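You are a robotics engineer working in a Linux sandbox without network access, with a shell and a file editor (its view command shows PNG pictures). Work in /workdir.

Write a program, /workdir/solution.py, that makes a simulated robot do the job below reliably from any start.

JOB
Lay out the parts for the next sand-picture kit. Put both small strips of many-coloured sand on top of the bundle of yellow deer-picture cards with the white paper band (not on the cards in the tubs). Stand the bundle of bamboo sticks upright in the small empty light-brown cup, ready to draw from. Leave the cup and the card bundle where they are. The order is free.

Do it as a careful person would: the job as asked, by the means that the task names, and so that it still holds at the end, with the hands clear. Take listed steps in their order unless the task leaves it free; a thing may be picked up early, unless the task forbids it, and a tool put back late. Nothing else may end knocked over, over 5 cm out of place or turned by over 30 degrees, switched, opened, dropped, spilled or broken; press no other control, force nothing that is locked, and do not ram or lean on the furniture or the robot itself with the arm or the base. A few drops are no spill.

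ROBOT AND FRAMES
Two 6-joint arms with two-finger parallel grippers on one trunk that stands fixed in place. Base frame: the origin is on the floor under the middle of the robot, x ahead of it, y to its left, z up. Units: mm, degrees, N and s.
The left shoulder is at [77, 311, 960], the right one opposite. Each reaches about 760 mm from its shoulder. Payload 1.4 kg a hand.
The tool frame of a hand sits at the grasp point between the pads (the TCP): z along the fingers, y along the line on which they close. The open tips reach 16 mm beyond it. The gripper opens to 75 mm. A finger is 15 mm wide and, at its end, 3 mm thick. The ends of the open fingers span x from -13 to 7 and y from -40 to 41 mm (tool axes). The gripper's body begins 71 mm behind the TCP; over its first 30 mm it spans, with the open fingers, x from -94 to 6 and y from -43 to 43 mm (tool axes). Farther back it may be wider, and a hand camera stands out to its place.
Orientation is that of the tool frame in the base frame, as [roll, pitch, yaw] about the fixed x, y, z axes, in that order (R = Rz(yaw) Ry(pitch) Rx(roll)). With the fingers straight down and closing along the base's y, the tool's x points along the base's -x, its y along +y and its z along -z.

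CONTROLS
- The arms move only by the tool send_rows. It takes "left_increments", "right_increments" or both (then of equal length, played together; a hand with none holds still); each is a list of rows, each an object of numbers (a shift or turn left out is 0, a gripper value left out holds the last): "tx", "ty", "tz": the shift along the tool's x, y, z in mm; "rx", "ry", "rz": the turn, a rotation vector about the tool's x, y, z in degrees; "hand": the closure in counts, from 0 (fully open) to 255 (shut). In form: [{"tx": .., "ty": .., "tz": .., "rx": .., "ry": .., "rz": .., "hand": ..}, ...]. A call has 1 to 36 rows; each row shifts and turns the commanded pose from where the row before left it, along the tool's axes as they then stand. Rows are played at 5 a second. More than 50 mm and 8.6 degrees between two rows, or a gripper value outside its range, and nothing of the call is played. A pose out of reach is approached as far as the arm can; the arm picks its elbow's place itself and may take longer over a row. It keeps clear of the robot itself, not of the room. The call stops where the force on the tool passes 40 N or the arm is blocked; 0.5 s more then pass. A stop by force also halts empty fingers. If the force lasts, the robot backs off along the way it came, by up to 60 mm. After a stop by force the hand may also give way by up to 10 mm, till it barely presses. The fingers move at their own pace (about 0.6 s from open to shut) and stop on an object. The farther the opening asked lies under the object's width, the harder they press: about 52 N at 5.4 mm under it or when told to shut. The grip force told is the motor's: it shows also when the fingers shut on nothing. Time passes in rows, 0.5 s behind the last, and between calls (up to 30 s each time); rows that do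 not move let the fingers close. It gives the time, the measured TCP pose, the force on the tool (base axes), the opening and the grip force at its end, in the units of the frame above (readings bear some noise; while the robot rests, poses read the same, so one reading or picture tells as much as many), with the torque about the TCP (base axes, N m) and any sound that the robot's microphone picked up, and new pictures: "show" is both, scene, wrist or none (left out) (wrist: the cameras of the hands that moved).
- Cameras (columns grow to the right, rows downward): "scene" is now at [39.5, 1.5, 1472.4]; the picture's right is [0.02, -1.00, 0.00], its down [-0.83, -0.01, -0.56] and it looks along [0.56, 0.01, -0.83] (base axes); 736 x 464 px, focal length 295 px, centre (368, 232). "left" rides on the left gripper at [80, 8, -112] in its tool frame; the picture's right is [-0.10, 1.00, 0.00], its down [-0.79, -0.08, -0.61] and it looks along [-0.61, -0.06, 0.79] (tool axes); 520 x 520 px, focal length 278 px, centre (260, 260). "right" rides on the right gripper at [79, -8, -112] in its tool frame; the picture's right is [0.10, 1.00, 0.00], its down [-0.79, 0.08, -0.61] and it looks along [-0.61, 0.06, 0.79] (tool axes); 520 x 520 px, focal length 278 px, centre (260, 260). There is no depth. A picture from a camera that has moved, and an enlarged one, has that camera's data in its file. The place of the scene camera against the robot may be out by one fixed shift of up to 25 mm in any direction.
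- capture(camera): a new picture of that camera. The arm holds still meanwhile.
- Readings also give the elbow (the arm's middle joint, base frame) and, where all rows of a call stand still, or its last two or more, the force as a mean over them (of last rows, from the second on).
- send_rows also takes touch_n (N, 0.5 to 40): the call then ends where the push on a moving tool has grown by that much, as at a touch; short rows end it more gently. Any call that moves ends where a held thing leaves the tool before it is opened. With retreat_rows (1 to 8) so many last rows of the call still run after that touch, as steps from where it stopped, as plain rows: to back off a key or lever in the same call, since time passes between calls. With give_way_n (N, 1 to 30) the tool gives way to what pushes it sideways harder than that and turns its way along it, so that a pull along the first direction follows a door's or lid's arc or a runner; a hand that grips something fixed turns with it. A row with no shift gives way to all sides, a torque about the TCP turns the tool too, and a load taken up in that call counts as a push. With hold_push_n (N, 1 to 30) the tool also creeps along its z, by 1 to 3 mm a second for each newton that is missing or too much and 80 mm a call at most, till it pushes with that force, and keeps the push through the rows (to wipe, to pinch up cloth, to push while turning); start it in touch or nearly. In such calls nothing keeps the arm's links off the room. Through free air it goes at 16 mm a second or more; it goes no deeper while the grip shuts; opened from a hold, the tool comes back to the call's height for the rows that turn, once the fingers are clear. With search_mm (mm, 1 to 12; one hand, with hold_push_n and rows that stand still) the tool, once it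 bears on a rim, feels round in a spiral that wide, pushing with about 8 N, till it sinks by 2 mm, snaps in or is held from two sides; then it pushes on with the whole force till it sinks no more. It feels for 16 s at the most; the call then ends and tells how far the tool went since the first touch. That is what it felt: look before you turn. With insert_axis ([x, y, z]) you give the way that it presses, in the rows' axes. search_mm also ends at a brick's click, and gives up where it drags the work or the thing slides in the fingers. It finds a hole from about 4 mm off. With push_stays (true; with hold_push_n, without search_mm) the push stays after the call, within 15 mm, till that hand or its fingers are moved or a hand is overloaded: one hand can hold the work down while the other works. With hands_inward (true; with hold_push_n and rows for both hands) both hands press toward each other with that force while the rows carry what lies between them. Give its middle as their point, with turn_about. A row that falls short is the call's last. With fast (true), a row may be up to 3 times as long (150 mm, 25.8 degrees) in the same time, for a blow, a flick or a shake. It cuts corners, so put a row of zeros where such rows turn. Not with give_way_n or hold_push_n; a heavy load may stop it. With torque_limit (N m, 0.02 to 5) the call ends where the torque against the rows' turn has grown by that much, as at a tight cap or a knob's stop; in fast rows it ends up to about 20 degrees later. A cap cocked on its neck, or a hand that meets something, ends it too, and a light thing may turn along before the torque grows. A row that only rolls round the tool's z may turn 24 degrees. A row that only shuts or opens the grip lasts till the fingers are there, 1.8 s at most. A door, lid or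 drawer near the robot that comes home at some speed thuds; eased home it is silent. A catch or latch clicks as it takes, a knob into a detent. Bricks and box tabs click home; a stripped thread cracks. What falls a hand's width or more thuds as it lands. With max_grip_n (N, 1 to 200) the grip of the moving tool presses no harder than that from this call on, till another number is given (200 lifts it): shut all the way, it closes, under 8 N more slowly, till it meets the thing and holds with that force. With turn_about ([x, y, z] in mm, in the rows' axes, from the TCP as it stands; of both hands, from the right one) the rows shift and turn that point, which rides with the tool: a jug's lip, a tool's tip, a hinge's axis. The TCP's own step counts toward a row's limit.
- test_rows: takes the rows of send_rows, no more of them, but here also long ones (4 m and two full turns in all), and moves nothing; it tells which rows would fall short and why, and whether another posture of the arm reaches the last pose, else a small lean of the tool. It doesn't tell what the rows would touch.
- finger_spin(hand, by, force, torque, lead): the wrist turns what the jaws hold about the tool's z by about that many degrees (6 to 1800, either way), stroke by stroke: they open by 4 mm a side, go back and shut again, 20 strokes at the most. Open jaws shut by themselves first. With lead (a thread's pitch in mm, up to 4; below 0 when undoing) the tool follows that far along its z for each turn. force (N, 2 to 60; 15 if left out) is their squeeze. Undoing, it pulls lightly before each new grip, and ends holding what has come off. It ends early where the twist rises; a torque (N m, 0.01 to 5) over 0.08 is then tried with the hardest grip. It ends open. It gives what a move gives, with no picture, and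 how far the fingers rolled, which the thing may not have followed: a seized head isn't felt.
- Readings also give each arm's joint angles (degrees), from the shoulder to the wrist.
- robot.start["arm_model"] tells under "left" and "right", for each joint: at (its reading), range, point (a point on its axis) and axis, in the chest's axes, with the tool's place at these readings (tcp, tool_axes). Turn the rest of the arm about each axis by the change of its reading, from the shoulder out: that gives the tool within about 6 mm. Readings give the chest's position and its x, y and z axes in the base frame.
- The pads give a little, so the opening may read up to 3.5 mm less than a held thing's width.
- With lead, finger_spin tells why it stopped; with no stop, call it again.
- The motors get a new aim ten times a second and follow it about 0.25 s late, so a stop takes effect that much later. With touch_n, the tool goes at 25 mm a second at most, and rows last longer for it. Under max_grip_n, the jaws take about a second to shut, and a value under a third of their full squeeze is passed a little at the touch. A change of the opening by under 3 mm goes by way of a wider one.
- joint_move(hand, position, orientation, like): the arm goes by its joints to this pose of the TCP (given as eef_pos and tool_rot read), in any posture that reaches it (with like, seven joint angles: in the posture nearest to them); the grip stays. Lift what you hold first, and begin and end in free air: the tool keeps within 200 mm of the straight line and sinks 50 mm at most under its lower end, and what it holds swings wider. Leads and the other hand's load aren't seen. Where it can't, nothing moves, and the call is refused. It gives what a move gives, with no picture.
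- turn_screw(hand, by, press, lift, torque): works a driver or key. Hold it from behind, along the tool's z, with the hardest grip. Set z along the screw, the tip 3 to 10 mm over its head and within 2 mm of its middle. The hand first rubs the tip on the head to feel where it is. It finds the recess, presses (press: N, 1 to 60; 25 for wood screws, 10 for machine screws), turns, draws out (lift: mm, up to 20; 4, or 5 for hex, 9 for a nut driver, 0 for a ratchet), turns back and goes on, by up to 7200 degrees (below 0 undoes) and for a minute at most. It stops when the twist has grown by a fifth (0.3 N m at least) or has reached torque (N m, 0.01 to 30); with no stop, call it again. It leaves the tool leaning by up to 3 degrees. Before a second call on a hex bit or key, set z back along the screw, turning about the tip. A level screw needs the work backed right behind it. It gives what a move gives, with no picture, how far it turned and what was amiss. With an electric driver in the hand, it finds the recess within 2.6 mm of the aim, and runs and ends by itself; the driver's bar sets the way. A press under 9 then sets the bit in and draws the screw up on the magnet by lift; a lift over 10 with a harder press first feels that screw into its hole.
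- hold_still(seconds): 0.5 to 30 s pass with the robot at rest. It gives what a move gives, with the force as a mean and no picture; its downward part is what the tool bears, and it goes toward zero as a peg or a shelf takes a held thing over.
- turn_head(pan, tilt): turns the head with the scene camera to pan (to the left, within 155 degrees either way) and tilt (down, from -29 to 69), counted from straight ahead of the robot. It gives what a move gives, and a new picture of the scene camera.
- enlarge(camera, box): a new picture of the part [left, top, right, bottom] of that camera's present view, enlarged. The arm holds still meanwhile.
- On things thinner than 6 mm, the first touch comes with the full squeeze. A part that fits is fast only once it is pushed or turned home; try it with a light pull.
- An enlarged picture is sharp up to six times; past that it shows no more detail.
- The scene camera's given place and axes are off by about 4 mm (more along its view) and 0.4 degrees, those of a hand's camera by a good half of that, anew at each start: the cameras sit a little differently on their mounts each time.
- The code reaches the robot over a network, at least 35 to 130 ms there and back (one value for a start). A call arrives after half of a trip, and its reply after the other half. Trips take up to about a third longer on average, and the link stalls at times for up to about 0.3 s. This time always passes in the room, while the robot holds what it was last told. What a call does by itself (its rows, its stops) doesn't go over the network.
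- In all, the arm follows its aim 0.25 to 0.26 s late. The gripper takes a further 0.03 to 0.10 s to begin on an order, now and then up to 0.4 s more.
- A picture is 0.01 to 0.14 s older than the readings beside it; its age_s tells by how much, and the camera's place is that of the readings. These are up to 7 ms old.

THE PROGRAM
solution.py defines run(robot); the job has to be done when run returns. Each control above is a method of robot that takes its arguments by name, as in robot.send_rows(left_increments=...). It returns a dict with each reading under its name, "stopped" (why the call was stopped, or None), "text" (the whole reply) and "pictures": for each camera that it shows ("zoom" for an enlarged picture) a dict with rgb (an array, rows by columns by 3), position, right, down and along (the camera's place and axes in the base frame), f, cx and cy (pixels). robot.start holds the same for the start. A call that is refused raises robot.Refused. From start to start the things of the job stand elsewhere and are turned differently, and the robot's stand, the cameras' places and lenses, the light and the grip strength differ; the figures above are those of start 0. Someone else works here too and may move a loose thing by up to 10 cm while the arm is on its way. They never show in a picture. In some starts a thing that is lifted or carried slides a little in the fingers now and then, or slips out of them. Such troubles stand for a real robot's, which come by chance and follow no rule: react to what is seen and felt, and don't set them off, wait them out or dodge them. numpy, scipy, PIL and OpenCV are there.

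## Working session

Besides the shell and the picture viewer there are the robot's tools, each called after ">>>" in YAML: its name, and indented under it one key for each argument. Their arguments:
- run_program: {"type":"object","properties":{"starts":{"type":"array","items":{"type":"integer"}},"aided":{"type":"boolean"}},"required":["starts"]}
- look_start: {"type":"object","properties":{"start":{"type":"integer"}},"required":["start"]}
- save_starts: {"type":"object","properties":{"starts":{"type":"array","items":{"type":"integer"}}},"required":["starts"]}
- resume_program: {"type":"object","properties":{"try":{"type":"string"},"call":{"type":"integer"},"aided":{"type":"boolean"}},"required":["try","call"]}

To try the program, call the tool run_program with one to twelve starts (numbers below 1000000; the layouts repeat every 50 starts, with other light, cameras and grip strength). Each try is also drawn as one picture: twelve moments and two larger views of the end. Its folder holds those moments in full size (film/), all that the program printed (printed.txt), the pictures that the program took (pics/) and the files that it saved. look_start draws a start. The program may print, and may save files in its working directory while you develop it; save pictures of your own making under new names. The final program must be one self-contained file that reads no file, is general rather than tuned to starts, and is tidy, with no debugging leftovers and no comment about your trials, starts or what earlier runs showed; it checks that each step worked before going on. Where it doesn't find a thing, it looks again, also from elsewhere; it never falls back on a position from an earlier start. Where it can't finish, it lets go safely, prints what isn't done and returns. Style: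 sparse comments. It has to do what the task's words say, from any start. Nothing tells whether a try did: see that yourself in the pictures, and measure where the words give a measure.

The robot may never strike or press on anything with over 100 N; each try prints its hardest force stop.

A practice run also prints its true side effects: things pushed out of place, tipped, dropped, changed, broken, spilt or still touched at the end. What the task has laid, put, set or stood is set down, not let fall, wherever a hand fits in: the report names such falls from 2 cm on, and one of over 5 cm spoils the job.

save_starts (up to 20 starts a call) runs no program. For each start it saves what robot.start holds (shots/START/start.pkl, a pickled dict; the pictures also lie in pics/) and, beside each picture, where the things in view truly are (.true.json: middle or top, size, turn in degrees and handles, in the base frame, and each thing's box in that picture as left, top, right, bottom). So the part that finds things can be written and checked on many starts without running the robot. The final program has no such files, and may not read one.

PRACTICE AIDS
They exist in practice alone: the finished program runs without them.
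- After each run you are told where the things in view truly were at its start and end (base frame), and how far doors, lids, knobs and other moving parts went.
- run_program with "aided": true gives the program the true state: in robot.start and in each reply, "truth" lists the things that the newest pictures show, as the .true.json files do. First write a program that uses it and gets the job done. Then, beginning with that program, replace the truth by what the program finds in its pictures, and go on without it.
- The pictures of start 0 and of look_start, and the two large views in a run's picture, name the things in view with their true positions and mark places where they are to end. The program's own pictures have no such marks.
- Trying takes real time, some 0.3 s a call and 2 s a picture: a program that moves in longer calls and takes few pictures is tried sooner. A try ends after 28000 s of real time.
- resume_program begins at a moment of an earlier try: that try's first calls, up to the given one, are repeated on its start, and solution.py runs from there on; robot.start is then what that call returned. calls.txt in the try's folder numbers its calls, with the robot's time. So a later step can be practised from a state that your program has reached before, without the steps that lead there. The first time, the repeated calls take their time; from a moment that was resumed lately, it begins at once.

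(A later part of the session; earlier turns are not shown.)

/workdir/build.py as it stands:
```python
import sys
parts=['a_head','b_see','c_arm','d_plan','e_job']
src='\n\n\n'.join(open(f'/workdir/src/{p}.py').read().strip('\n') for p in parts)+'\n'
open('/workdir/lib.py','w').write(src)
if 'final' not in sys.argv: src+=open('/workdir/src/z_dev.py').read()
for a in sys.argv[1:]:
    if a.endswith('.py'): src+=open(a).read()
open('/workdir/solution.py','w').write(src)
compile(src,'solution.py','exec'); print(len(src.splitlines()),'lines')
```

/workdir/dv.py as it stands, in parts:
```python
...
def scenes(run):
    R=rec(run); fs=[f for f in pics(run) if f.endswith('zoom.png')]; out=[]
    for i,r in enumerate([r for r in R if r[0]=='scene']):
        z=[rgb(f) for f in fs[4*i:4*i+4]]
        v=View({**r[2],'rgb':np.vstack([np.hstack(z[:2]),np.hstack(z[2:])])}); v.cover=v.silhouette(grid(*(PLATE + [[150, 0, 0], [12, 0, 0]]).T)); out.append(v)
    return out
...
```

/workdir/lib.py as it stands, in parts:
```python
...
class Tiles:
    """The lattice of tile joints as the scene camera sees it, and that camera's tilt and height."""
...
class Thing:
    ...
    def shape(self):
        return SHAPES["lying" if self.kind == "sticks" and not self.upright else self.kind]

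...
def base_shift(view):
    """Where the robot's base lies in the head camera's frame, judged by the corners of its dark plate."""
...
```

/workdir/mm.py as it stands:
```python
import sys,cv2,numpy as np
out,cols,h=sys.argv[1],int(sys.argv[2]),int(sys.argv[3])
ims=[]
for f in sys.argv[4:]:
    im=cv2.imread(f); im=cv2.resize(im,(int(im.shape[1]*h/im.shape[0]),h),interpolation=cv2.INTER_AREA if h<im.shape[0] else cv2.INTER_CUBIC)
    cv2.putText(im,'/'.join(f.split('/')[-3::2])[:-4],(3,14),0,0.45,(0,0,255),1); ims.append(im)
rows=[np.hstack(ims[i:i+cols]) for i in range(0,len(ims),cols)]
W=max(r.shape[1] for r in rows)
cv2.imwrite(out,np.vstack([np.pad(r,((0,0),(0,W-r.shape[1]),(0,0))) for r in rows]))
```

View /workdir/v/a.png

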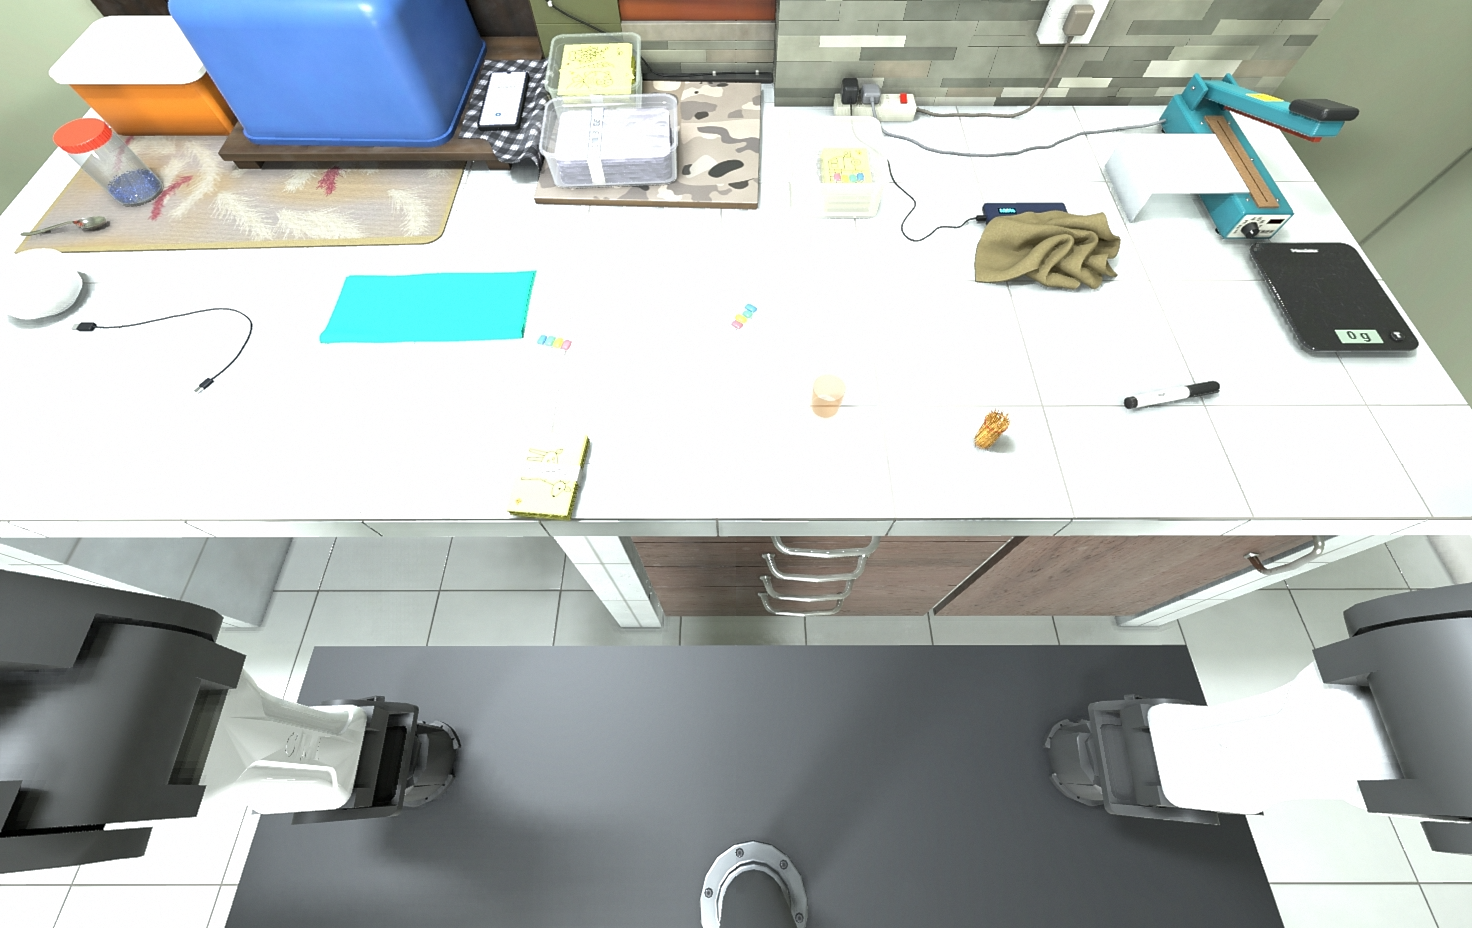

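```bash
cd /workdir && P=runs/043_start217/pics; python3 mm.py v/a.png 4 300 $P/000_scene.png $P/004_scene.png $P/000_left.png $P/011_right.png $P/036_left.png $P/085_left.png $P/096_left.png $P/098_left.png; python3 - <<'E'
import glob,cv2,numpy as np,re
rows={}
for d in sorted(glob.glob('/workdir/runs/*_start*')):
    n=int(d.split('start')[1]); z=sorted(glob.glob(d+'/pics/*zoom.png'))
    if len(z)>=4 and n not in rows:
        a=np.hstack([cv2.imread(f) for f in z[:2]])
        if a.shape[1]!=1472: continue
        c=a[250:440,400:1100].reshape(-1,3); 
        w=[cv2.imread(f).reshape(-1,3) for f in sorted(glob.glob(d+'/pics/*[tf]t.png'))[2:5]]
        rows[n]=(np.median(c,0).astype(int).tolist(),round(float((c.min(1)>250).mean()),2),[int(np.percentile(x.min(1),70)) for x in w])
s=sorted(rows.items(),key=lambda r:-min(r[1][0]))
print(len(s))
for r in s[:14]+s[-5:]: print(r)
E
```

```text
145
(217, ([255, 255, 255], 0.86, [183, 181, 99]))
(200, ([254, 254, 249], 0.44, [191, 184, 210]))
(69, ([238, 237, 232], 0.01, [196, 222]))
(11, ([230, 234, 231], 0.02, []))
(249, ([243, 238, 230], 0.0, [164, 198, 187]))
(10, ([228, 237, 231], 0.03, []))
(46, ([227, 230, 228], 0.01, [198, 225, 165]))
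(219, ([228, 230, 223], 0.0, [189, 218]))
(42, ([224, 227, 222], 0.0, []))
(26, ([220, 224, 230], 0.0, []))
(161, ([225, 227, 220], 0.0, [155, 225, 178]))
(45, ([220, 226, 221], 0.0, [180, 157, 144]))
(126, ([232, 229, 219], 0.0, [189, 230, 236]))
(22, ([214, 230, 240], 0.0, []))
(3, ([150, 162, 160], 0.0, [153, 154, 145]))
(84, ([154, 157, 150], 0.0, [193, 213]))
(210, ([150, 164, 170], 0.0, [154, 154]))
(58, ([146, 158, 162], 0.0, [177, 176]))
(99, ([166, 160, 137], 0.0, [135, 175, 151]))
```

View /workdir/v/a.png

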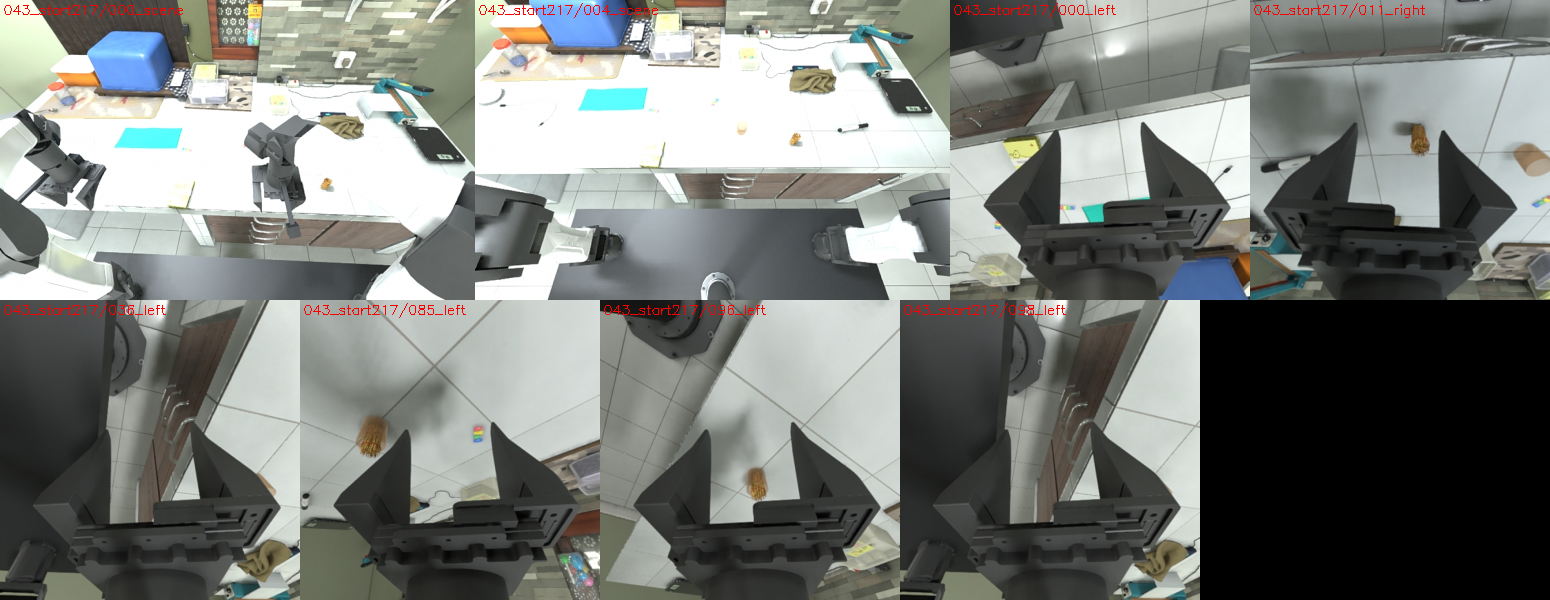

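```bash
cd /workdir && cat > solution.py <<'E'
import numpy as np
def run(robot):
    for pan, tilt in ((0, 62), (0, 69), (0, 50), (0, 40), (0, 30), (30, 55), (-30, 55), (0, 62)):
        rgb = robot.turn_head(pan=pan, tilt=tilt)["pictures"]["scene"]["rgb"]
        print(pan, tilt, "mean %.0f clipped %.2f" % (rgb.mean(), (rgb.min(2) > 250).mean()))
    rgb = robot.enlarge(camera="scene", box=[230, 130, 430, 260])["pictures"]["zoom"]["rgb"]
    print("zoom mean %.0f clipped %.2f" % (rgb.mean(), (rgb.min(2) > 250).mean()))
E
```

```text
(no output)
```

>>> resume_program:
  try: "043_start217"
  call: 3

```text
start 217: the program ran to its end; ended at 20 s after 9 calls; force stops 0; side effects: none; picture: runs/044_start217/film.png
truly, at the start (base frame, mm): sand strip middle [625.0, 285.0, 763.0], turned 75.0 degrees; card bundle middle [399.0, 257.0, 770.0], turned 174.0 degrees; sand strip middle [674.0, 2.0, 763.0], turned -35.0 degrees; stick bundle middle [451.0, -321.0, 792.0], turned 30.0 degrees; stick cup top [509.0, -111.0, 764.0], turned -170.0 degrees; stick cup middle [509.0, -111.0, 784.0], turned -170.0 degrees
truly, at the end (base frame, mm): sand strip middle [625.0, 285.0, 763.0], turned 75.0 degrees; card bundle middle [399.0, 257.0, 770.0], turned 174.0 degrees; sand strip middle [674.0, 2.0, 763.0], turned -35.0 degrees; stick bundle middle [451.0, -321.0, 792.0], turned 30.0 degrees; stick cup top [509.0, -111.0, 764.0], turned -170.0 degrees
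0 62 mean 183 clipped 0.33
0 69 mean 192 clipped 0.40
0 50 mean 184 clipped 0.30
0 40 mean 187 clipped 0.32
0 30 mean 184 clipped 0.33
30 55 mean 196 clipped 0.39
-30 55 mean 186 clipped 0.29
0 62 mean 183 clipped 0.33
zoom mean 246 clipped 0.84
```

```bash
cd /workdir && python3 build.py; P=runs/044_start217/pics; F=($(ls $P/*scene.png)); python3 mm.py v/a.png 3 300 ${F[@]: -7:6}
```

```text
1631 lines
```

View /workdir/v/a.png

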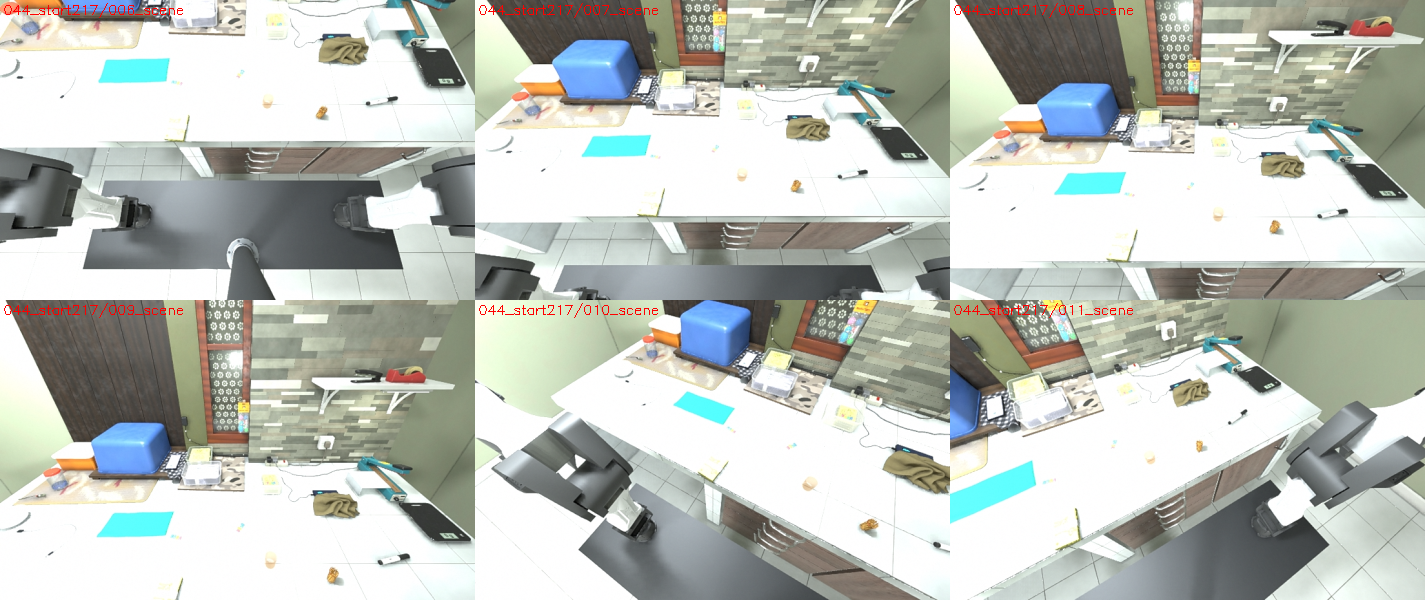

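>>> save_starts:
  starts: [1000,1001,1002,1003,1004,1005,1006,1007,1008,1009,1010,1011,1012,1013,1014,1015,1016,1017,1018,1019]

```text
shots/1000: start.pkl, pics/000_scene.true.json, pics/000_right.true.json, pics/000_left.true.json
shots/1001: start.pkl, pics/000_scene.true.json, pics/000_right.true.json, pics/000_left.true.json
shots/1002: start.pkl, pics/000_scene.true.json, pics/000_right.true.json, pics/000_left.true.json
shots/1003: start.pkl, pics/000_scene.true.json, pics/000_right.true.json, pics/000_left.true.json
shots/1004: start.pkl, pics/000_scene.true.json, pics/000_right.true.json, pics/000_left.true.json
shots/1005: start.pkl, pics/000_scene.true.json, pics/000_right.true.json, pics/000_left.true.json
shots/1006: start.pkl, pics/000_scene.true.json, pics/000_right.true.json, pics/000_left.true.json
shots/1007: start.pkl, pics/000_scene.true.json, pics/000_right.true.json, pics/000_left.true.json
shots/1008: start.pkl, pics/000_scene.true.json, pics/000_right.true.json, pics/000_left.true.json
shots/1009: start.pkl, pics/000_scene.true.json, pics/000_right.true.json, pics/000_left.true.json
shots/1010: start.pkl, pics/000_scene.true.json, pics/000_right.true.json, pics/000_left.true.json
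shots/1011: start.pkl, pics/000_scene.true.json, pics/000_right.true.json, pics/000_left.true.json
shots/1012: start.pkl, pics/000_scene.true.json, pics/000_right.true.json, pics/000_left.true.json
shots/1013: start.pkl, pics/000_scene.true.json, pics/000_right.true.json, pics/000_left.true.json
shots/1014: start.pkl, pics/000_scene.true.json, pics/000_right.true.json, pics/000_left.true.json
shots/1015: start.pkl, pics/000_scene.true.json, pics/000_right.true.json, pics/000_left.true.json
shots/1016: start.pkl, pics/000_scene.true.json, pics/000_right.true.json, pics/000_left.true.json
shots/1017: start.pkl, pics/000_scene.true.json, pics/000_right.true.json, pics/000_left.true.json
shots/1018: start.pkl, pics/000_scene.true.json, pics/000_right.true.json, pics/000_left.true.json
shots/1019: start.pkl, pics/000_scene.true.json, pics/000_right.true.json, pics/000_left.true.json
```

>>> save_starts:
  starts: [1020,1021,1022,1023,1024,1025,1026,1027,1028,1029,1030,1031,1032,1033,1034,1035,1036,1037,1038,1039]

```text
shots/1020: start.pkl, pics/000_scene.true.json, pics/000_right.true.json, pics/000_left.true.json
shots/1021: start.pkl, pics/000_scene.true.json, pics/000_right.true.json, pics/000_left.true.json
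shots/1022: start.pkl, pics/000_scene.true.json, pics/000_right.true.json, pics/000_left.true.json
shots/1023: start.pkl, pics/000_scene.true.json, pics/000_right.true.json, pics/000_left.true.json
shots/1024: start.pkl, pics/000_scene.true.json, pics/000_right.true.json, pics/000_left.true.json
shots/1025: start.pkl, pics/000_scene.true.json, pics/000_right.true.json, pics/000_left.true.json
shots/1026: start.pkl, pics/000_scene.true.json, pics/000_right.true.json, pics/000_left.true.json
shots/1027: start.pkl, pics/000_scene.true.json, pics/000_right.true.json, pics/000_left.true.json
shots/1028: start.pkl, pics/000_scene.true.json, pics/000_right.true.json, pics/000_left.true.json
shots/1029: start.pkl, pics/000_scene.true.json, pics/000_right.true.json, pics/000_left.true.json
shots/1030: start.pkl, pics/000_scene.true.json, pics/000_right.true.json, pics/000_left.true.json
shots/1031: start.pkl, pics/000_scene.true.json, pics/000_right.true.json, pics/000_left.true.json
shots/1032: start.pkl, pics/000_scene.true.json, pics/000_right.true.json, pics/000_left.true.json
shots/1033: start.pkl, pics/000_scene.true.json, pics/000_right.true.json, pics/000_left.true.json
shots/1034: start.pkl, pics/000_scene.true.json, pics/000_right.true.json, pics/000_left.true.json
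shots/1035: start.pkl, pics/000_scene.true.json, pics/000_right.true.json, pics/000_left.true.json
shots/1036: start.pkl, pics/000_scene.true.json, pics/000_right.true.json, pics/000_left.true.json
shots/1037: start.pkl, pics/000_scene.true.json, pics/000_right.true.json, pics/000_left.true.json
shots/1038: start.pkl, pics/000_scene.true.json, pics/000_right.true.json, pics/000_left.true.json
shots/1039: start.pkl, pics/000_scene.true.json, pics/000_right.true.json, pics/000_left.true.json
```

>>> save_starts:
  starts: [1040,1041,1042,1043,1044,1045,1046,1047,1048,1049,1050,1051,1052,1053,1054,1055,1056,1057,1058,1059]

```text
shots/1040: start.pkl, pics/000_scene.true.json, pics/000_right.true.json, pics/000_left.true.json
shots/1041: start.pkl, pics/000_scene.true.json, pics/000_right.true.json, pics/000_left.true.json
shots/1042: start.pkl, pics/000_scene.true.json, pics/000_right.true.json, pics/000_left.true.json
shots/1043: start.pkl, pics/000_scene.true.json, pics/000_right.true.json, pics/000_left.true.json
shots/1044: start.pkl, pics/000_scene.true.json, pics/000_right.true.json, pics/000_left.true.json
shots/1045: start.pkl, pics/000_scene.true.json, pics/000_right.true.json, pics/000_left.true.json
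shots/1046: start.pkl, pics/000_scene.true.json, pics/000_right.true.json, pics/000_left.true.json
shots/1047: start.pkl, pics/000_scene.true.json, pics/000_right.true.json, pics/000_left.true.json
shots/1048: start.pkl, pics/000_scene.true.json, pics/000_right.true.json, pics/000_left.true.json
shots/1049: start.pkl, pics/000_scene.true.json, pics/000_right.true.json, pics/000_left.true.json
shots/1050: start.pkl, pics/000_scene.true.json, pics/000_right.true.json, pics/000_left.true.json
shots/1051: start.pkl, pics/000_scene.true.json, pics/000_right.true.json, pics/000_left.true.json
shots/1052: start.pkl, pics/000_scene.true.json, pics/000_right.true.json, pics/000_left.true.json
shots/1053: start.pkl, pics/000_scene.true.json, pics/000_right.true.json, pics/000_left.true.json
shots/1054: start.pkl, pics/000_scene.true.json, pics/000_right.true.json, pics/000_left.true.json
shots/1055: start.pkl, pics/000_scene.true.json, pics/000_right.true.json, pics/000_left.true.json
shots/1056: start.pkl, pics/000_scene.true.json, pics/000_right.true.json, pics/000_left.true.json
shots/1057: start.pkl, pics/000_scene.true.json, pics/000_right.true.json, pics/000_left.true.json
shots/1058: start.pkl, pics/000_scene.true.json, pics/000_right.true.json, pics/000_left.true.json
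shots/1059: start.pkl, pics/000_scene.true.json, pics/000_right.true.json, pics/000_left.true.json
```

>>> save_starts:
  starts: [1060,1061,1062,1063,1064,1065,1066,1067,1068,1069,1070,1071,1072,1073,1074,1075,1076,1077,1078,1079]

```text
shots/1060: start.pkl, pics/000_scene.true.json, pics/000_right.true.json, pics/000_left.true.json
shots/1061: start.pkl, pics/000_scene.true.json, pics/000_right.true.json, pics/000_left.true.json
shots/1062: start.pkl, pics/000_scene.true.json, pics/000_right.true.json, pics/000_left.true.json
shots/1063: start.pkl, pics/000_scene.true.json, pics/000_right.true.json, pics/000_left.true.json
shots/1064: start.pkl, pics/000_scene.true.json, pics/000_right.true.json, pics/000_left.true.json
shots/1065: start.pkl, pics/000_scene.true.json, pics/000_right.true.json, pics/000_left.true.json
shots/1066: start.pkl, pics/000_scene.true.json, pics/000_right.true.json, pics/000_left.true.json
shots/1067: start.pkl, pics/000_scene.true.json, pics/000_right.true.json, pics/000_left.true.json
shots/1068: start.pkl, pics/000_scene.true.json, pics/000_right.true.json, pics/000_left.true.json
shots/1069: start.pkl, pics/000_scene.true.json, pics/000_right.true.json, pics/000_left.true.json
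shots/1070: start.pkl, pics/000_scene.true.json, pics/000_right.true.json, pics/000_left.true.json
shots/1071: start.pkl, pics/000_scene.true.json, pics/000_right.true.json, pics/000_left.true.json
shots/1072: start.pkl, pics/000_scene.true.json, pics/000_right.true.json, pics/000_left.true.json
shots/1073: start.pkl, pics/000_scene.true.json, pics/000_right.true.json, pics/000_left.true.json
shots/1074: start.pkl, pics/000_scene.true.json, pics/000_right.true.json, pics/000_left.true.json
shots/1075: start.pkl, pics/000_scene.true.json, pics/000_right.true.json, pics/000_left.true.json
shots/1076: start.pkl, pics/000_scene.true.json, pics/000_right.true.json, pics/000_left.true.json
shots/1077: start.pkl, pics/000_scene.true.json, pics/000_right.true.json, pics/000_left.true.json
shots/1078: start.pkl, pics/000_scene.true.json, pics/000_right.true.json, pics/000_left.true.json
shots/1079: start.pkl, pics/000_scene.true.json, pics/000_right.true.json, pics/000_left.true.json
```

>>> save_starts:
  starts: [1080,1081,1082,1083,1084,1085,1086,1087,1088,1089,1090,1091,1092,1093,1094,1095,1096,1097,1098,1099]

```text
shots/1080: start.pkl, pics/000_scene.true.json, pics/000_right.true.json, pics/000_left.true.json
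shots/1081: start.pkl, pics/000_scene.true.json, pics/000_right.true.json, pics/000_left.true.json
shots/1082: start.pkl, pics/000_scene.true.json, pics/000_right.true.json, pics/000_left.true.json
shots/1083: start.pkl, pics/000_scene.true.json, pics/000_right.true.json, pics/000_left.true.json
shots/1084: start.pkl, pics/000_scene.true.json, pics/000_right.true.json, pics/000_left.true.json
shots/1085: start.pkl, pics/000_scene.true.json, pics/000_right.true.json, pics/000_left.true.json
shots/1086: start.pkl, pics/000_scene.true.json, pics/000_right.true.json, pics/000_left.true.json
shots/1087: start.pkl, pics/000_scene.true.json, pics/000_right.true.json, pics/000_left.true.json
shots/1088: start.pkl, pics/000_scene.true.json, pics/000_right.true.json, pics/000_left.true.json
shots/1089: start.pkl, pics/000_scene.true.json, pics/000_right.true.json, pics/000_left.true.json
shots/1090: start.pkl, pics/000_scene.true.json, pics/000_right.true.json, pics/000_left.true.json
shots/1091: start.pkl, pics/000_scene.true.json, pics/000_right.true.json, pics/000_left.true.json
shots/1092: start.pkl, pics/000_scene.true.json, pics/000_right.true.json, pics/000_left.true.json
shots/1093: start.pkl, pics/000_scene.true.json, pics/000_right.true.json, pics/000_left.true.json
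shots/1094: start.pkl, pics/000_scene.true.json, pics/000_right.true.json, pics/000_left.true.json
shots/1095: start.pkl, pics/000_scene.true.json, pics/000_right.true.json, pics/000_left.true.json
shots/1096: start.pkl, pics/000_scene.true.json, pics/000_right.true.json, pics/000_left.true.json
shots/1097: start.pkl, pics/000_scene.true.json, pics/000_right.true.json, pics/000_left.true.json
shots/1098: start.pkl, pics/000_scene.true.json, pics/000_right.true.json, pics/000_left.true.json
shots/1099: start.pkl, pics/000_scene.true.json, pics/000_right.true.json, pics/000_left.true.json
```

>>> save_starts:
  starts: [1100,1101,1102,1103,1104,1105,1106,1107,1108,1109,1110,1111,1112,1113,1114,1115,1116,1117,1118,1119]

```text
shots/1100: start.pkl, pics/000_scene.true.json, pics/000_right.true.json, pics/000_left.true.json
shots/1101: start.pkl, pics/000_scene.true.json, pics/000_right.true.json, pics/000_left.true.json
shots/1102: start.pkl, pics/000_scene.true.json, pics/000_right.true.json, pics/000_left.true.json
shots/1103: start.pkl, pics/000_scene.true.json, pics/000_right.true.json, pics/000_left.true.json
shots/1104: start.pkl, pics/000_scene.true.json, pics/000_right.true.json, pics/000_left.true.json
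shots/1105: start.pkl, pics/000_scene.true.json, pics/000_right.true.json, pics/000_left.true.json
shots/1106: start.pkl, pics/000_scene.true.json, pics/000_right.true.json, pics/000_left.true.json
shots/1107: start.pkl, pics/000_scene.true.json, pics/000_right.true.json, pics/000_left.true.json
shots/1108: start.pkl, pics/000_scene.true.json, pics/000_right.true.json, pics/000_left.true.json
shots/1109: start.pkl, pics/000_scene.true.json, pics/000_right.true.json, pics/000_left.true.json
shots/1110: start.pkl, pics/000_scene.true.json, pics/000_right.true.json, pics/000_left.true.json
shots/1111: start.pkl, pics/000_scene.true.json, pics/000_right.true.json, pics/000_left.true.json
shots/1112: start.pkl, pics/000_scene.true.json, pics/000_right.true.json, pics/000_left.true.json
shots/1113: start.pkl, pics/000_scene.true.json, pics/000_right.true.json, pics/000_left.true.json
shots/1114: start.pkl, pics/000_scene.true.json, pics/000_right.true.json, pics/000_left.true.json
shots/1115: start.pkl, pics/000_scene.true.json, pics/000_right.true.json, pics/000_left.true.json
shots/1116: start.pkl, pics/000_scene.true.json, pics/000_right.true.json, pics/000_left.true.json
shots/1117: start.pkl, pics/000_scene.true.json, pics/000_right.true.json, pics/000_left.true.json
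shots/1118: start.pkl, pics/000_scene.true.json, pics/000_right.true.json, pics/000_left.true.json
shots/1119: start.pkl, pics/000_scene.true.json, pics/000_right.true.json, pics/000_left.true.json
```

>>> save_starts:
  starts: [1120,1121,1122,1123,1124,1125,1126,1127,1128,1129,1130,1131,1132,1133,1134,1135,1136,1137,1138,1139]

```text
shots/1120: start.pkl, pics/000_scene.true.json, pics/000_right.true.json, pics/000_left.true.json
shots/1121: start.pkl, pics/000_scene.true.json, pics/000_right.true.json, pics/000_left.true.json
shots/1122: start.pkl, pics/000_scene.true.json, pics/000_right.true.json, pics/000_left.true.json
shots/1123: start.pkl, pics/000_scene.true.json, pics/000_right.true.json, pics/000_left.true.json
shots/1124: start.pkl, pics/000_scene.true.json, pics/000_right.true.json, pics/000_left.true.json
shots/1125: start.pkl, pics/000_scene.true.json, pics/000_right.true.json, pics/000_left.true.json
shots/1126: start.pkl, pics/000_scene.true.json, pics/000_right.true.json, pics/000_left.true.json
shots/1127: start.pkl, pics/000_scene.true.json, pics/000_right.true.json, pics/000_left.true.json
shots/1128: start.pkl, pics/000_scene.true.json, pics/000_right.true.json, pics/000_left.true.json
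shots/1129: start.pkl, pics/000_scene.true.json, pics/000_right.true.json, pics/000_left.true.json
shots/1130: start.pkl, pics/000_scene.true.json, pics/000_right.true.json, pics/000_left.true.json
shots/1131: start.pkl, pics/000_scene.true.json, pics/000_right.true.json, pics/000_left.true.json
shots/1132: start.pkl, pics/000_scene.true.json, pics/000_right.true.json, pics/000_left.true.json
shots/1133: start.pkl, pics/000_scene.true.json, pics/000_right.true.json, pics/000_left.true.json
shots/1134: start.pkl, pics/000_scene.true.json, pics/000_right.true.json, pics/000_left.true.json
shots/1135: start.pkl, pics/000_scene.true.json, pics/000_right.true.json, pics/000_left.true.json
shots/1136: start.pkl, pics/000_scene.true.json, pics/000_right.true.json, pics/000_left.true.json
shots/1137: start.pkl, pics/000_scene.true.json, pics/000_right.true.json, pics/000_left.true.json
shots/1138: start.pkl, pics/000_scene.true.json, pics/000_right.true.json, pics/000_left.true.json
shots/1139: start.pkl, pics/000_scene.true.json, pics/000_right.true.json, pics/000_left.true.json
```

>>> save_starts:
  starts: [1140,1141,1142,1143,1144,1145,1146,1147,1148,1149,1150,1151,1152,1153,1154,1155,1156,1157,1158,1159]

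```text
shots/1140: start.pkl, pics/000_scene.true.json, pics/000_right.true.json, pics/000_left.true.json
shots/1141: start.pkl, pics/000_scene.true.json, pics/000_right.true.json, pics/000_left.true.json
shots/1142: start.pkl, pics/000_scene.true.json, pics/000_right.true.json, pics/000_left.true.json
shots/1143: start.pkl, pics/000_scene.true.json, pics/000_right.true.json, pics/000_left.true.json
shots/1144: start.pkl, pics/000_scene.true.json, pics/000_right.true.json, pics/000_left.true.json
shots/1145: start.pkl, pics/000_scene.true.json, pics/000_right.true.json, pics/000_left.true.json
shots/1146: start.pkl, pics/000_scene.true.json, pics/000_right.true.json, pics/000_left.true.json
shots/1147: start.pkl, pics/000_scene.true.json, pics/000_right.true.json, pics/000_left.true.json
shots/1148: start.pkl, pics/000_scene.true.json, pics/000_right.true.json, pics/000_left.true.json
shots/1149: start.pkl, pics/000_scene.true.json, pics/000_right.true.json, pics/000_left.true.json
shots/1150: start.pkl, pics/000_scene.true.json, pics/000_right.true.json, pics/000_left.true.json
shots/1151: start.pkl, pics/000_scene.true.json, pics/000_right.true.json, pics/000_left.true.json
shots/1152: start.pkl, pics/000_scene.true.json, pics/000_right.true.json, pics/000_left.true.json
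shots/1153: start.pkl, pics/000_scene.true.json, pics/000_right.true.json, pics/000_left.true.json
shots/1154: start.pkl, pics/000_scene.true.json, pics/000_right.true.json, pics/000_left.true.json
shots/1155: start.pkl, pics/000_scene.true.json, pics/000_right.true.json, pics/000_left.true.json
shots/1156: start.pkl, pics/000_scene.true.json, pics/000_right.true.json, pics/000_left.true.json
shots/1157: start.pkl, pics/000_scene.true.json, pics/000_right.true.json, pics/000_left.true.json
shots/1158: start.pkl, pics/000_scene.true.json, pics/000_right.true.json, pics/000_left.true.json
shots/1159: start.pkl, pics/000_scene.true.json, pics/000_right.true.json, pics/000_left.true.json
```

```bash
cd /workdir && cat > t46.py <<'E'
import glob,cv2,numpy as np,json
from lib import *
rows={}
for d in sorted(glob.glob('shots/*/pics')+glob.glob('runs/*_start*/pics')):
    n=int(d.split('/')[1].split('start')[-1])
    if n in rows or not glob.glob(d+'/000_scene.png'): continue
    out=[]
    for cam in ('scene','left','right'):
        a=cv2.imread(f'{d}/000_{cam}.png').reshape(-1,3).astype(int)
        pale=a[(a.max(1)-a.min(1)<0.2*a.max(1))&(a.min(1)>85)]
        out+=[int(np.percentile(pale.mean(1),75)),round(float((a.min(1)>250).mean()),2)]
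    rows[n]=out
print(len(rows))
for k,name in ((1,'scene'),(3,'left'),(5,'right')):
    print(name,'bright',[(n,*r[k-1:k+1]) for n,r in sorted(rows.items(),key=lambda r:-r[1][k]-r[1][k-1]/5000)[:10]])
    print(name,'dark',[(n,r[k-1]) for n,r in sorted(rows.items(),key=lambda r:r[1][k-1])[:5]])
E
python3 t46.py
```

```text
305
scene bright [(217, 254, 0.27), (1013, 252, 0.19), (200, 253, 0.18), (1019, 252, 0.11), (1033, 247, 0.1), (11, 222, 0.08), (1016, 239, 0.07), (249, 244, 0.06), (10, 237, 0.06), (69, 241, 0.05)]
scene dark [(1047, 139), (57, 164), (84, 164), (1022, 166), (58, 168)]
left bright [(1064, 255, 0.35), (1004, 254, 0.28), (160, 254, 0.22), (1078, 254, 0.18), (103, 253, 0.16), (218, 253, 0.15), (1077, 252, 0.15), (69, 252, 0.14), (167, 251, 0.14), (1149, 251, 0.14)]
left dark [(1147, 158), (1123, 163), (95, 166), (1010, 172), (170, 174)]
right bright [(219, 252, 0.17), (1133, 247, 0.09), (69, 243, 0.07), (158, 250, 0.06), (1153, 243, 0.04), (8, 233, 0.04), (1012, 244, 0.03), (120, 239, 0.03), (1050, 239, 0.02), (40, 234, 0.02)]
right dark [(100, 156), (154, 163), (1137, 164), (99, 167), (205, 167)]
```

>>> run_program:
  starts: [217,1013,1019,1033,1064,1004,1078,1047]
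  aided: true

```text
start 217: the program ran to its end; ended at 174 s after 83 calls; force stops 0; side effects: none; picture: runs/053_start217/film.png
truly, at the start (base frame, mm): sand strip middle [625.0, 285.0, 763.0], turned 75.0 degrees; card bundle middle [399.0, 257.0, 770.0], turned 174.0 degrees; sand strip middle [674.0, 2.0, 763.0], turned -35.0 degrees; stick bundle middle [451.0, -321.0, 792.0], turned 30.0 degrees; stick cup top [509.0, -111.0, 764.0], turned -170.0 degrees; stick cup middle [509.0, -111.0, 784.0], turned -170.0 degrees
truly, at the end (base frame, mm): sand strip middle [625.0, 285.0, 763.0], turned 75.0 degrees; card bundle middle [399.0, 257.0, 770.0], turned 174.0 degrees; sand strip middle [674.0, 2.0, 763.0], turned -35.0 degrees; stick bundle middle [511.0, -110.0, 796.0], turned 60.0 degrees; stick cup top [509.0, -111.0, 764.0], turned -170.0 degrees
truly, parts that move: top stock drawer slides from 0 (shut) to 475 (open) mm: 0 at the start, 0 to 0 on the way, 0 at the end; second stock drawer slides from 0 (shut) to 475 (open) mm: 0 at the start, 0 to 0 on the way, 0 at the end
Not done: a card bundle was not found.
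Not done: a sand strip was not found.
Not done: a sand strip is not in its place.

start 1013: the program ran to its end; ended at 157 s after 97 calls; force stops 0; side effects: none; picture: runs/053_start1013/film.png
truly, at the start (base frame, mm): sand strip middle [475.0, 118.0, 763.0], turned -39.0 degrees; card bundle middle [270.0, 93.0, 770.0], turned 51.0 degrees; sand strip middle [566.0, -70.0, 763.0], turned 111.0 degrees; stick bundle middle [447.0, -206.0, 792.0], turned -42.0 degrees; stick cup top [364.0, -147.0, 764.0], turned -96.0 degrees; stick cup middle [364.0, -147.0, 784.0], turned -96.0 degrees; green mat middle [548.0, 436.0, 761.0]; small usb plug middle [396.0, 727.0, 763.0], turned -30.0 degrees
truly, at the end (base frame, mm): sand strip middle [280.0, 105.0, 783.0], turned -39.0 degrees; card bundle middle [270.0, 93.0, 770.0], turned 51.0 degrees; sand strip middle [250.0, 67.0, 783.0], turned 156.0 degrees; stick bundle middle [363.0, -147.0, 796.0], turned -27.0 degrees; stick cup top [364.0, -147.0, 764.0], turned -96.0 degrees

start 1019: the program ran to its end; ended at 160 s after 96 calls; force stops 0; side effects: none; picture: runs/053_start1019/film.png
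truly, at the start (base frame, mm): sand strip middle [505.0, 72.0, 763.0], turned 22.0 degrees; card bundle middle [333.0, 125.0, 770.0], turned 93.0 degrees; sand strip middle [551.0, -57.0, 763.0], turned 91.0 degrees; stick bundle middle [422.0, -391.0, 792.0], turned 169.0 degrees; stick cup top [465.0, -173.0, 764.0], turned 132.0 degrees; stick cup middle [465.0, -173.0, 784.0], turned 132.0 degrees; small usb plug middle [446.0, 677.0, 763.0], turned -30.0 degrees; green mat middle [598.0, 386.0, 761.0]; top stock drawer middle [490.0, -220.0, 614.0], slid to 0.0 (shut 0.0, open 475.0)
truly, at the end (base frame, mm): sand strip middle [331.0, 153.0, 783.0], turned 2.0 degrees; card bundle middle [333.0, 125.0, 770.0], turned 93.0 degrees; sand strip middle [333.0, 113.0, 783.0], turned 3.0 degrees; stick bundle middle [464.0, -172.0, 796.0], turned -128.0 degrees; stick cup top [465.0, -173.0, 764.0], turned 132.0 degrees
truly, parts that move: top stock drawer slides from 0 (shut) to 475 (open) mm: 0 at the start, 0 to 0 on the way, 0 at the end; second stock drawer slides from 0 (shut) to 475 (open) mm: 0 at the start, 0 to 0 on the way, 0 at the end

start 1033: the program ran to its end; ended at 165 s after 95 calls; force stops 0; side effects: none; picture: runs/053_start1033/film.png
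truly, at the start (base frame, mm): sand strip middle [480.0, 213.0, 763.0], turned -45.0 degrees; card bundle middle [395.0, 84.0, 770.0], turned 81.0 degrees; sand strip middle [485.0, -148.0, 763.0], turned 21.0 degrees; stick bundle middle [406.0, -302.0, 792.0], turned -156.0 degrees; stick cup top [376.0, -110.0, 764.0], turned -140.0 degrees; stick cup middle [376.0, -110.0, 784.0], turned -140.0 degrees; green mat middle [548.0, 486.0, 761.0]; small usb plug middle [396.0, 777.0, 763.0], turned -30.0 degrees
truly, at the end (base frame, mm): sand strip middle [397.0, 113.0, 783.0], turned -9.0 degrees; card bundle middle [395.0, 84.0, 770.0], turned 81.0 degrees; sand strip middle [392.0, 67.0, 783.0], turned -9.0 degrees; stick bundle middle [376.0, -112.0, 796.0], turned -66.0 degrees; stick cup top [376.0, -110.0, 764.0], turned -140.0 degrees

start 1064: the program ran to its end; ended at 212 s after 121 calls; force stops 0; side effects: none; picture: runs/053_start1064/film.png
truly, at the start (base frame, mm): sand strip middle [641.0, 153.0, 763.0], turned 154.0 degrees; card bundle middle [389.0, -31.0, 770.0], turned -116.0 degrees; sand strip middle [647.0, 61.0, 763.0], turned -74.0 degrees; stick bundle middle [423.0, -409.0, 792.0], turned 71.0 degrees; stick cup top [459.0, -266.0, 764.0], turned 160.0 degrees; stick cup middle [459.0, -266.0, 784.0], turned 160.0 degrees; green mat middle [598.0, 436.0, 761.0]; small usb plug middle [446.0, 727.0, 763.0], turned -30.0 degrees; top stock drawer middle [490.0, -170.0, 614.0], slid to 0.0 (shut 0.0, open 475.0)
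truly, at the end (base frame, mm): sand strip middle [379.0, -42.0, 783.0], turned 153.0 degrees; card bundle middle [389.0, -31.0, 770.0], turned -116.0 degrees; sand strip middle [400.0, -6.0, 783.0], turned -28.0 degrees; stick bundle middle [457.0, -264.0, 796.0], turned 86.0 degrees; stick cup top [459.0, -266.0, 764.0], turned 160.0 degrees
truly, parts that move: top stock drawer slides from 0 (shut) to 475 (open) mm: 0 at the start, 0 to 0 on the way, 0 at the end; second stock drawer slides from 0 (shut) to 475 (open) mm: 0 at the start, 0 to 0 on the way, 0 at the end

start 1004: the program ran to its end; ended at 161 s after 95 calls; force stops 0; side effects: none; picture: runs/053_start1004/film.png
truly, at the start (base frame, mm): sand strip middle [506.0, 349.0, 763.0], turned 132.0 degrees; card bundle middle [313.0, 40.0, 770.0], turned -132.0 degrees; sand strip middle [628.0, -29.0, 763.0], turned 118.0 degrees; stick bundle middle [458.0, -287.0, 792.0], turned 160.0 degrees; stick cup top [378.0, -144.0, 764.0], turned 97.0 degrees; stick cup middle [378.0, -144.0, 784.0], turned 97.0 degrees
truly, at the end (base frame, mm): sand strip middle [293.0, 22.0, 783.0], turned 138.0 degrees; card bundle middle [313.0, 40.0, 770.0], turned -132.0 degrees; sand strip middle [321.0, 53.0, 783.0], turned 139.0 degrees; stick bundle middle [377.0, -145.0, 796.0], turned -170.0 degrees; stick cup top [378.0, -144.0, 764.0], turned 97.0 degrees

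start 1078: the program ran to its end; ended at 153 s after 93 calls; force stops 0; side effects: none; picture: runs/053_start1078/film.png
truly, at the start (base frame, mm): sand strip middle [510.0, 238.0, 763.0], turned 26.0 degrees; card bundle middle [253.0, 77.0, 770.0], turned 128.0 degrees; sand strip middle [517.0, 124.0, 763.0], turned -114.0 degrees; stick bundle middle [420.0, -223.0, 792.0], turned 3.0 degrees; stick cup top [352.0, -69.0, 764.0], turned -49.0 degrees; stick cup middle [352.0, -69.0, 784.0], turned -49.0 degrees; small usb plug middle [396.0, 727.0, 763.0], turned -30.0 degrees; green mat middle [548.0, 436.0, 761.0]
truly, at the end (base frame, mm): sand strip middle [261.0, 67.0, 783.0], turned 37.0 degrees; card bundle middle [253.0, 77.0, 770.0], turned 128.0 degrees; sand strip middle [233.0, 100.0, 783.0], turned -141.0 degrees; stick bundle middle [350.0, -71.0, 796.0], turned 18.0 degrees; stick cup top [352.0, -69.0, 764.0], turned -49.0 degrees

start 1047: the program ran to its end; ended at 154 s after 94 calls; force stops 0; side effects: none; picture: runs/053_start1047/film.png
truly, at the start (base frame, mm): sand strip middle [331.0, 478.0, 763.0], turned 78.0 degrees; card bundle middle [230.0, 291.0, 770.0], turned -32.0 degrees; sand strip middle [523.0, 360.0, 763.0], turned -6.0 degrees; stick bundle middle [379.0, 16.0, 792.0], turned -77.0 degrees; stick cup top [431.0, 146.0, 764.0], turned -6.0 degrees; stick cup middle [431.0, 146.0, 784.0], turned -6.0 degrees; top stock drawer middle [431.0, 191.0, 614.0], slid to 0.0 (shut 0.0, open 475.0)
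truly, at the end (base frame, mm): sand strip middle [226.0, 293.0, 783.0], turned 59.0 degrees; card bundle middle [230.0, 291.0, 770.0], turned -32.0 degrees; sand strip middle [261.0, 273.0, 783.0], turned 58.0 degrees; stick bundle middle [429.0, 147.0, 796.0], turned -62.0 degrees; stick cup top [431.0, 146.0, 764.0], turned -6.0 degrees; green mat middle [79.0, 696.0, 761.0]
truly, parts that move: top stock drawer slides from 0 (shut) to 475 (open) mm: 0 at the start, 0 to 0 on the way, 0 at the end; second stock drawer slides from 0 (shut) to 475 (open) mm: 0 at the start, 0 to 0 on the way, 0 at the end
```

```bash
cd /workdir && grep -a "look#\|find_" runs/053_start217/log.txt | cut -c1-170 | awk 'NR<=8 || /look#/' | head -34; cat > t47.py <<'E'
from dv import *
v=scenes('053_start217')[0]; print('base',base_shift(v))
t=Tiles(v); print(t.angle,t.phase,[k.n for k in t.seen])
crops=[v.rgb[420:530,490:610],v.rgb[325:360,533:578],v.rgb[298:335,722:767]]
cv2.imwrite('v/a.png',np.hstack([cv2.resize(c,None,fx=360/c.shape[0],fy=360/c.shape[0],interpolation=cv2.INTER_NEAREST) for c in crops])[:,:,::-1])
h,s,val=v.hsv
for name,(x,y) in dict(top1=(550,445),top2=(535,495),top3=(560,505),side=(583,455),front=(540,515),b=(543,340),g=(551,342),y=(559,343),r=(567,345),b2=(751,308),g2=(746,313),y2=(742,318),r2=(737,324),counter=(650,400),cup=(828,405)).items():
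    print(name,v.rgb[y,x],'%.0f %.2f %.2f'%(h[y,x],s[y,x],val[y,x]))
E
python3 t47.py
```

```text
     find_cards None 0.5s
     find_cup None 0.6s
     find_sticks sticks [ 431.4 -336.3  760. ] h0 z[  0.   0. 100.] sc0.89 seen1.07 0.2s
     find_strips []
  9 look#0 o74.9 aligned=True off[  0.7  -0.5   0.    0.6   1.5  -1.6 -17.5 -14.6   1.3] p[ 356.8 -360.1  913.2] shift[-3.9 -0.8  2.4] n2 0.1s
     find_cards None 0.0s
     find_cup cup [ 493.6 -119.7  760. ] h0 z[  0.   0. 100.] sc0.97 seen1.01 0.2s
     find_strips []
 11 look#1 o74.9 aligned=True off[  0.9   0.1  -0.3   0.9   2.   -1.6 -13.5 -12.4   2.7] p[ 202.  -339.2  912.8] shift[-3.9 -0.8  2.4] n2 0.2s
 13 look#2 o74.9 aligned=True off[  0.6   0.3  -0.3   0.7   2.1  -1.7 -13.  -11.2   2.7] p[ 516.2 -356.9  902. ] shift[-3.8 -0.8  2.3] n3 0.2s
 15 look#3 o74.9 aligned=False off[  0.6   0.3  -0.3   0.7   2.1  -1.7 -13.  -11.2   2.7] p[ 179.3 -180.7  912.4] shift[-3.8 -0.8  2.3] n3 0.2s
 17 look#4 o74.9 aligned=False off[  0.6   0.3  -0.3   0.7   2.1  -1.7 -13.  -11.2   2.7] p[ 362.2 -187.7  908.5] shift[-3.7 -0.8  2.4] n4 0.1s
 19 look#5 o74.9 aligned=False off[  0.6   0.3  -0.3   0.7   2.1  -1.7 -13.  -11.2   2.7] p[ 515.2 -191.5  904.2] shift[-3.5 -0.8  2.5] n5 0.1s
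 21 look#6 o74.9 aligned=True off[  0.5   0.6  -0.    0.1   1.9  -2.  -15.4  -9.8   1.6] p[ 362.3 -529.5  905.4] shift[-3.7 -0.8  2.4] n6 0.3s
 23 look#7 o74.9 aligned=True off[  0.5   0.5  -0.    0.1   1.9  -1.7 -15.5  -9.9   1.4] p[ 499.  -508.8  894.8] shift[-3.8 -0.7  2.5] n7 0.2s
 25 look#8 o74.9 aligned=True off[  0.7   0.4   0.1   0.    1.7  -1.8 -14.1 -10.6   0.1] p[ 191.6 -523.1  911.6] shift[-4.1 -0.7  2.4] n8 0.3s
 28 look#9 o75.2 aligned=False off[  0.    0.    0.    0.    0.    0.  -16.  -12.5   0. ] p[187.5  15.5 909.9] shift[-2.2 -1.2  0.6] n1 0.1s
 31 look#10 o74.9 aligned=True off[  0.7  -0.1   0.3  -0.1   2.2  -1.8 -12.8 -12.1   0.3] p[ 414.9 -337.8  939.5] shift[-4.1 -0.7  2.3] n9 0.2s
 33 look#11 o74.9 aligned=True off[  0.8  -0.1   0.4  -0.    2.1  -1.7 -12.8 -12.    0.2] p[ 433.  -335.2  878.3] shift[-4.  -0.7  2.4] n10 0.2s
 43 look#12 o29.7 aligned=False off[  0.8  -0.1   0.4  -0.    2.1  -1.7 -12.8 -12.    0.2] p[ 491.  -124.3  907.1] shift[-4.  -0.7  2.4] n10 0.1s
 62 look#13 o74.6 aligned=False off[  0.8  -0.1   0.4  -0.    2.1  -1.7 -12.8 -12.    0.2] p[ 516.6 -183.4  904.5] shift[-3.8 -0.7  2.3] n11 0.1s
 64 look#14 o74.6 aligned=False off[  0.8  -0.1   0.4  -0.    2.1  -1.7 -12.8 -12.    0.2] p[ 360.8 -186.9  911.5] shift[-3.8 -0.8  2.2] n12 0.1s
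 67 look#15 o75.2 aligned=False off[  0.    0.    0.    0.    0.    0.  -16.  -12.5   0. ] p[499.8  34.6 895.4] shift[-2.5 -1.2  0.4] n2 0.1s
 70 look#16 o74.6 aligned=False off[  0.8  -0.1   0.4  -0.    2.1  -1.7 -12.8 -12.    0.2] p[ 180.5 -180.8  909.6] shift[-3.8 -0.8  2.2] n12 0.1s
 72 look#17 o74.6 aligned=True off[  0.9  -0.1   0.4  -0.    2.1  -1.7 -12.8 -12.    0.2] p[ 514.  -358.3  905.6] shift[-3.8 -0.8  2. ] n13 0.2s
 75 look#18 o75.2 aligned=False off[  0.    0.    0.    0.    0.    0.  -16.  -12.5   0. ] p[366.3  12.  911. ] shift[-2.9 -1.2  0.3] n3 0.2s
 77 look#19 o75.2 aligned=False off[  0.    0.    0.    0.    0.    0.  -16.  -12.5   0. ] p[190.9  21.2 911.3] shift[-2.9 -1.2  0.3] n3 0.1s
 80 look#20 o74.6 aligned=True off[  0.9  -0.3   0.5   0.4   2.3  -1.4 -13.3 -13.    0.4] p[ 359.3 -356.5  911.6] shift[-3.8 -0.8  2. ] n14 0.2s
 82 look#21 o74.6 aligned=True off[  0.9  -0.3   0.3   0.3   2.2  -1.6 -12.8 -12.8   0.6] p[ 199.3 -343.4  912.1] shift[-3.8 -0.8  2. ] n14 0.1s
base [-16.  -12.5   0. ]
0.30615592132274017 [80.6 21.1] [745, 1044]
top1 [255 254 254] 336 0.04 1.72
top2 [255 255 245] 21 0.06 1.72
top3 [255 255 245] 20 0.06 1.72
side [139 143  68] 57 0.44 1.05
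front [135 138  68] 58 0.48 0.92
b [158 238 255] 193 0.36 1.63
g [206 255 243] 160 0.16 1.62
y [255 255 171] 52 0.34 1.72
r [255 222 236] 335 0.16 1.70
b2 [196 255 255] 187 0.28 1.67
g2 [194 255 247] 174 0.20 1.64
y2 [255 255 167] 53 0.36 1.72
r2 [255 227 241] 333 0.14 1.72
counter [255 255 255] 334 0.04 1.72
cup [211 173 129] 28 0.38 1.50
```

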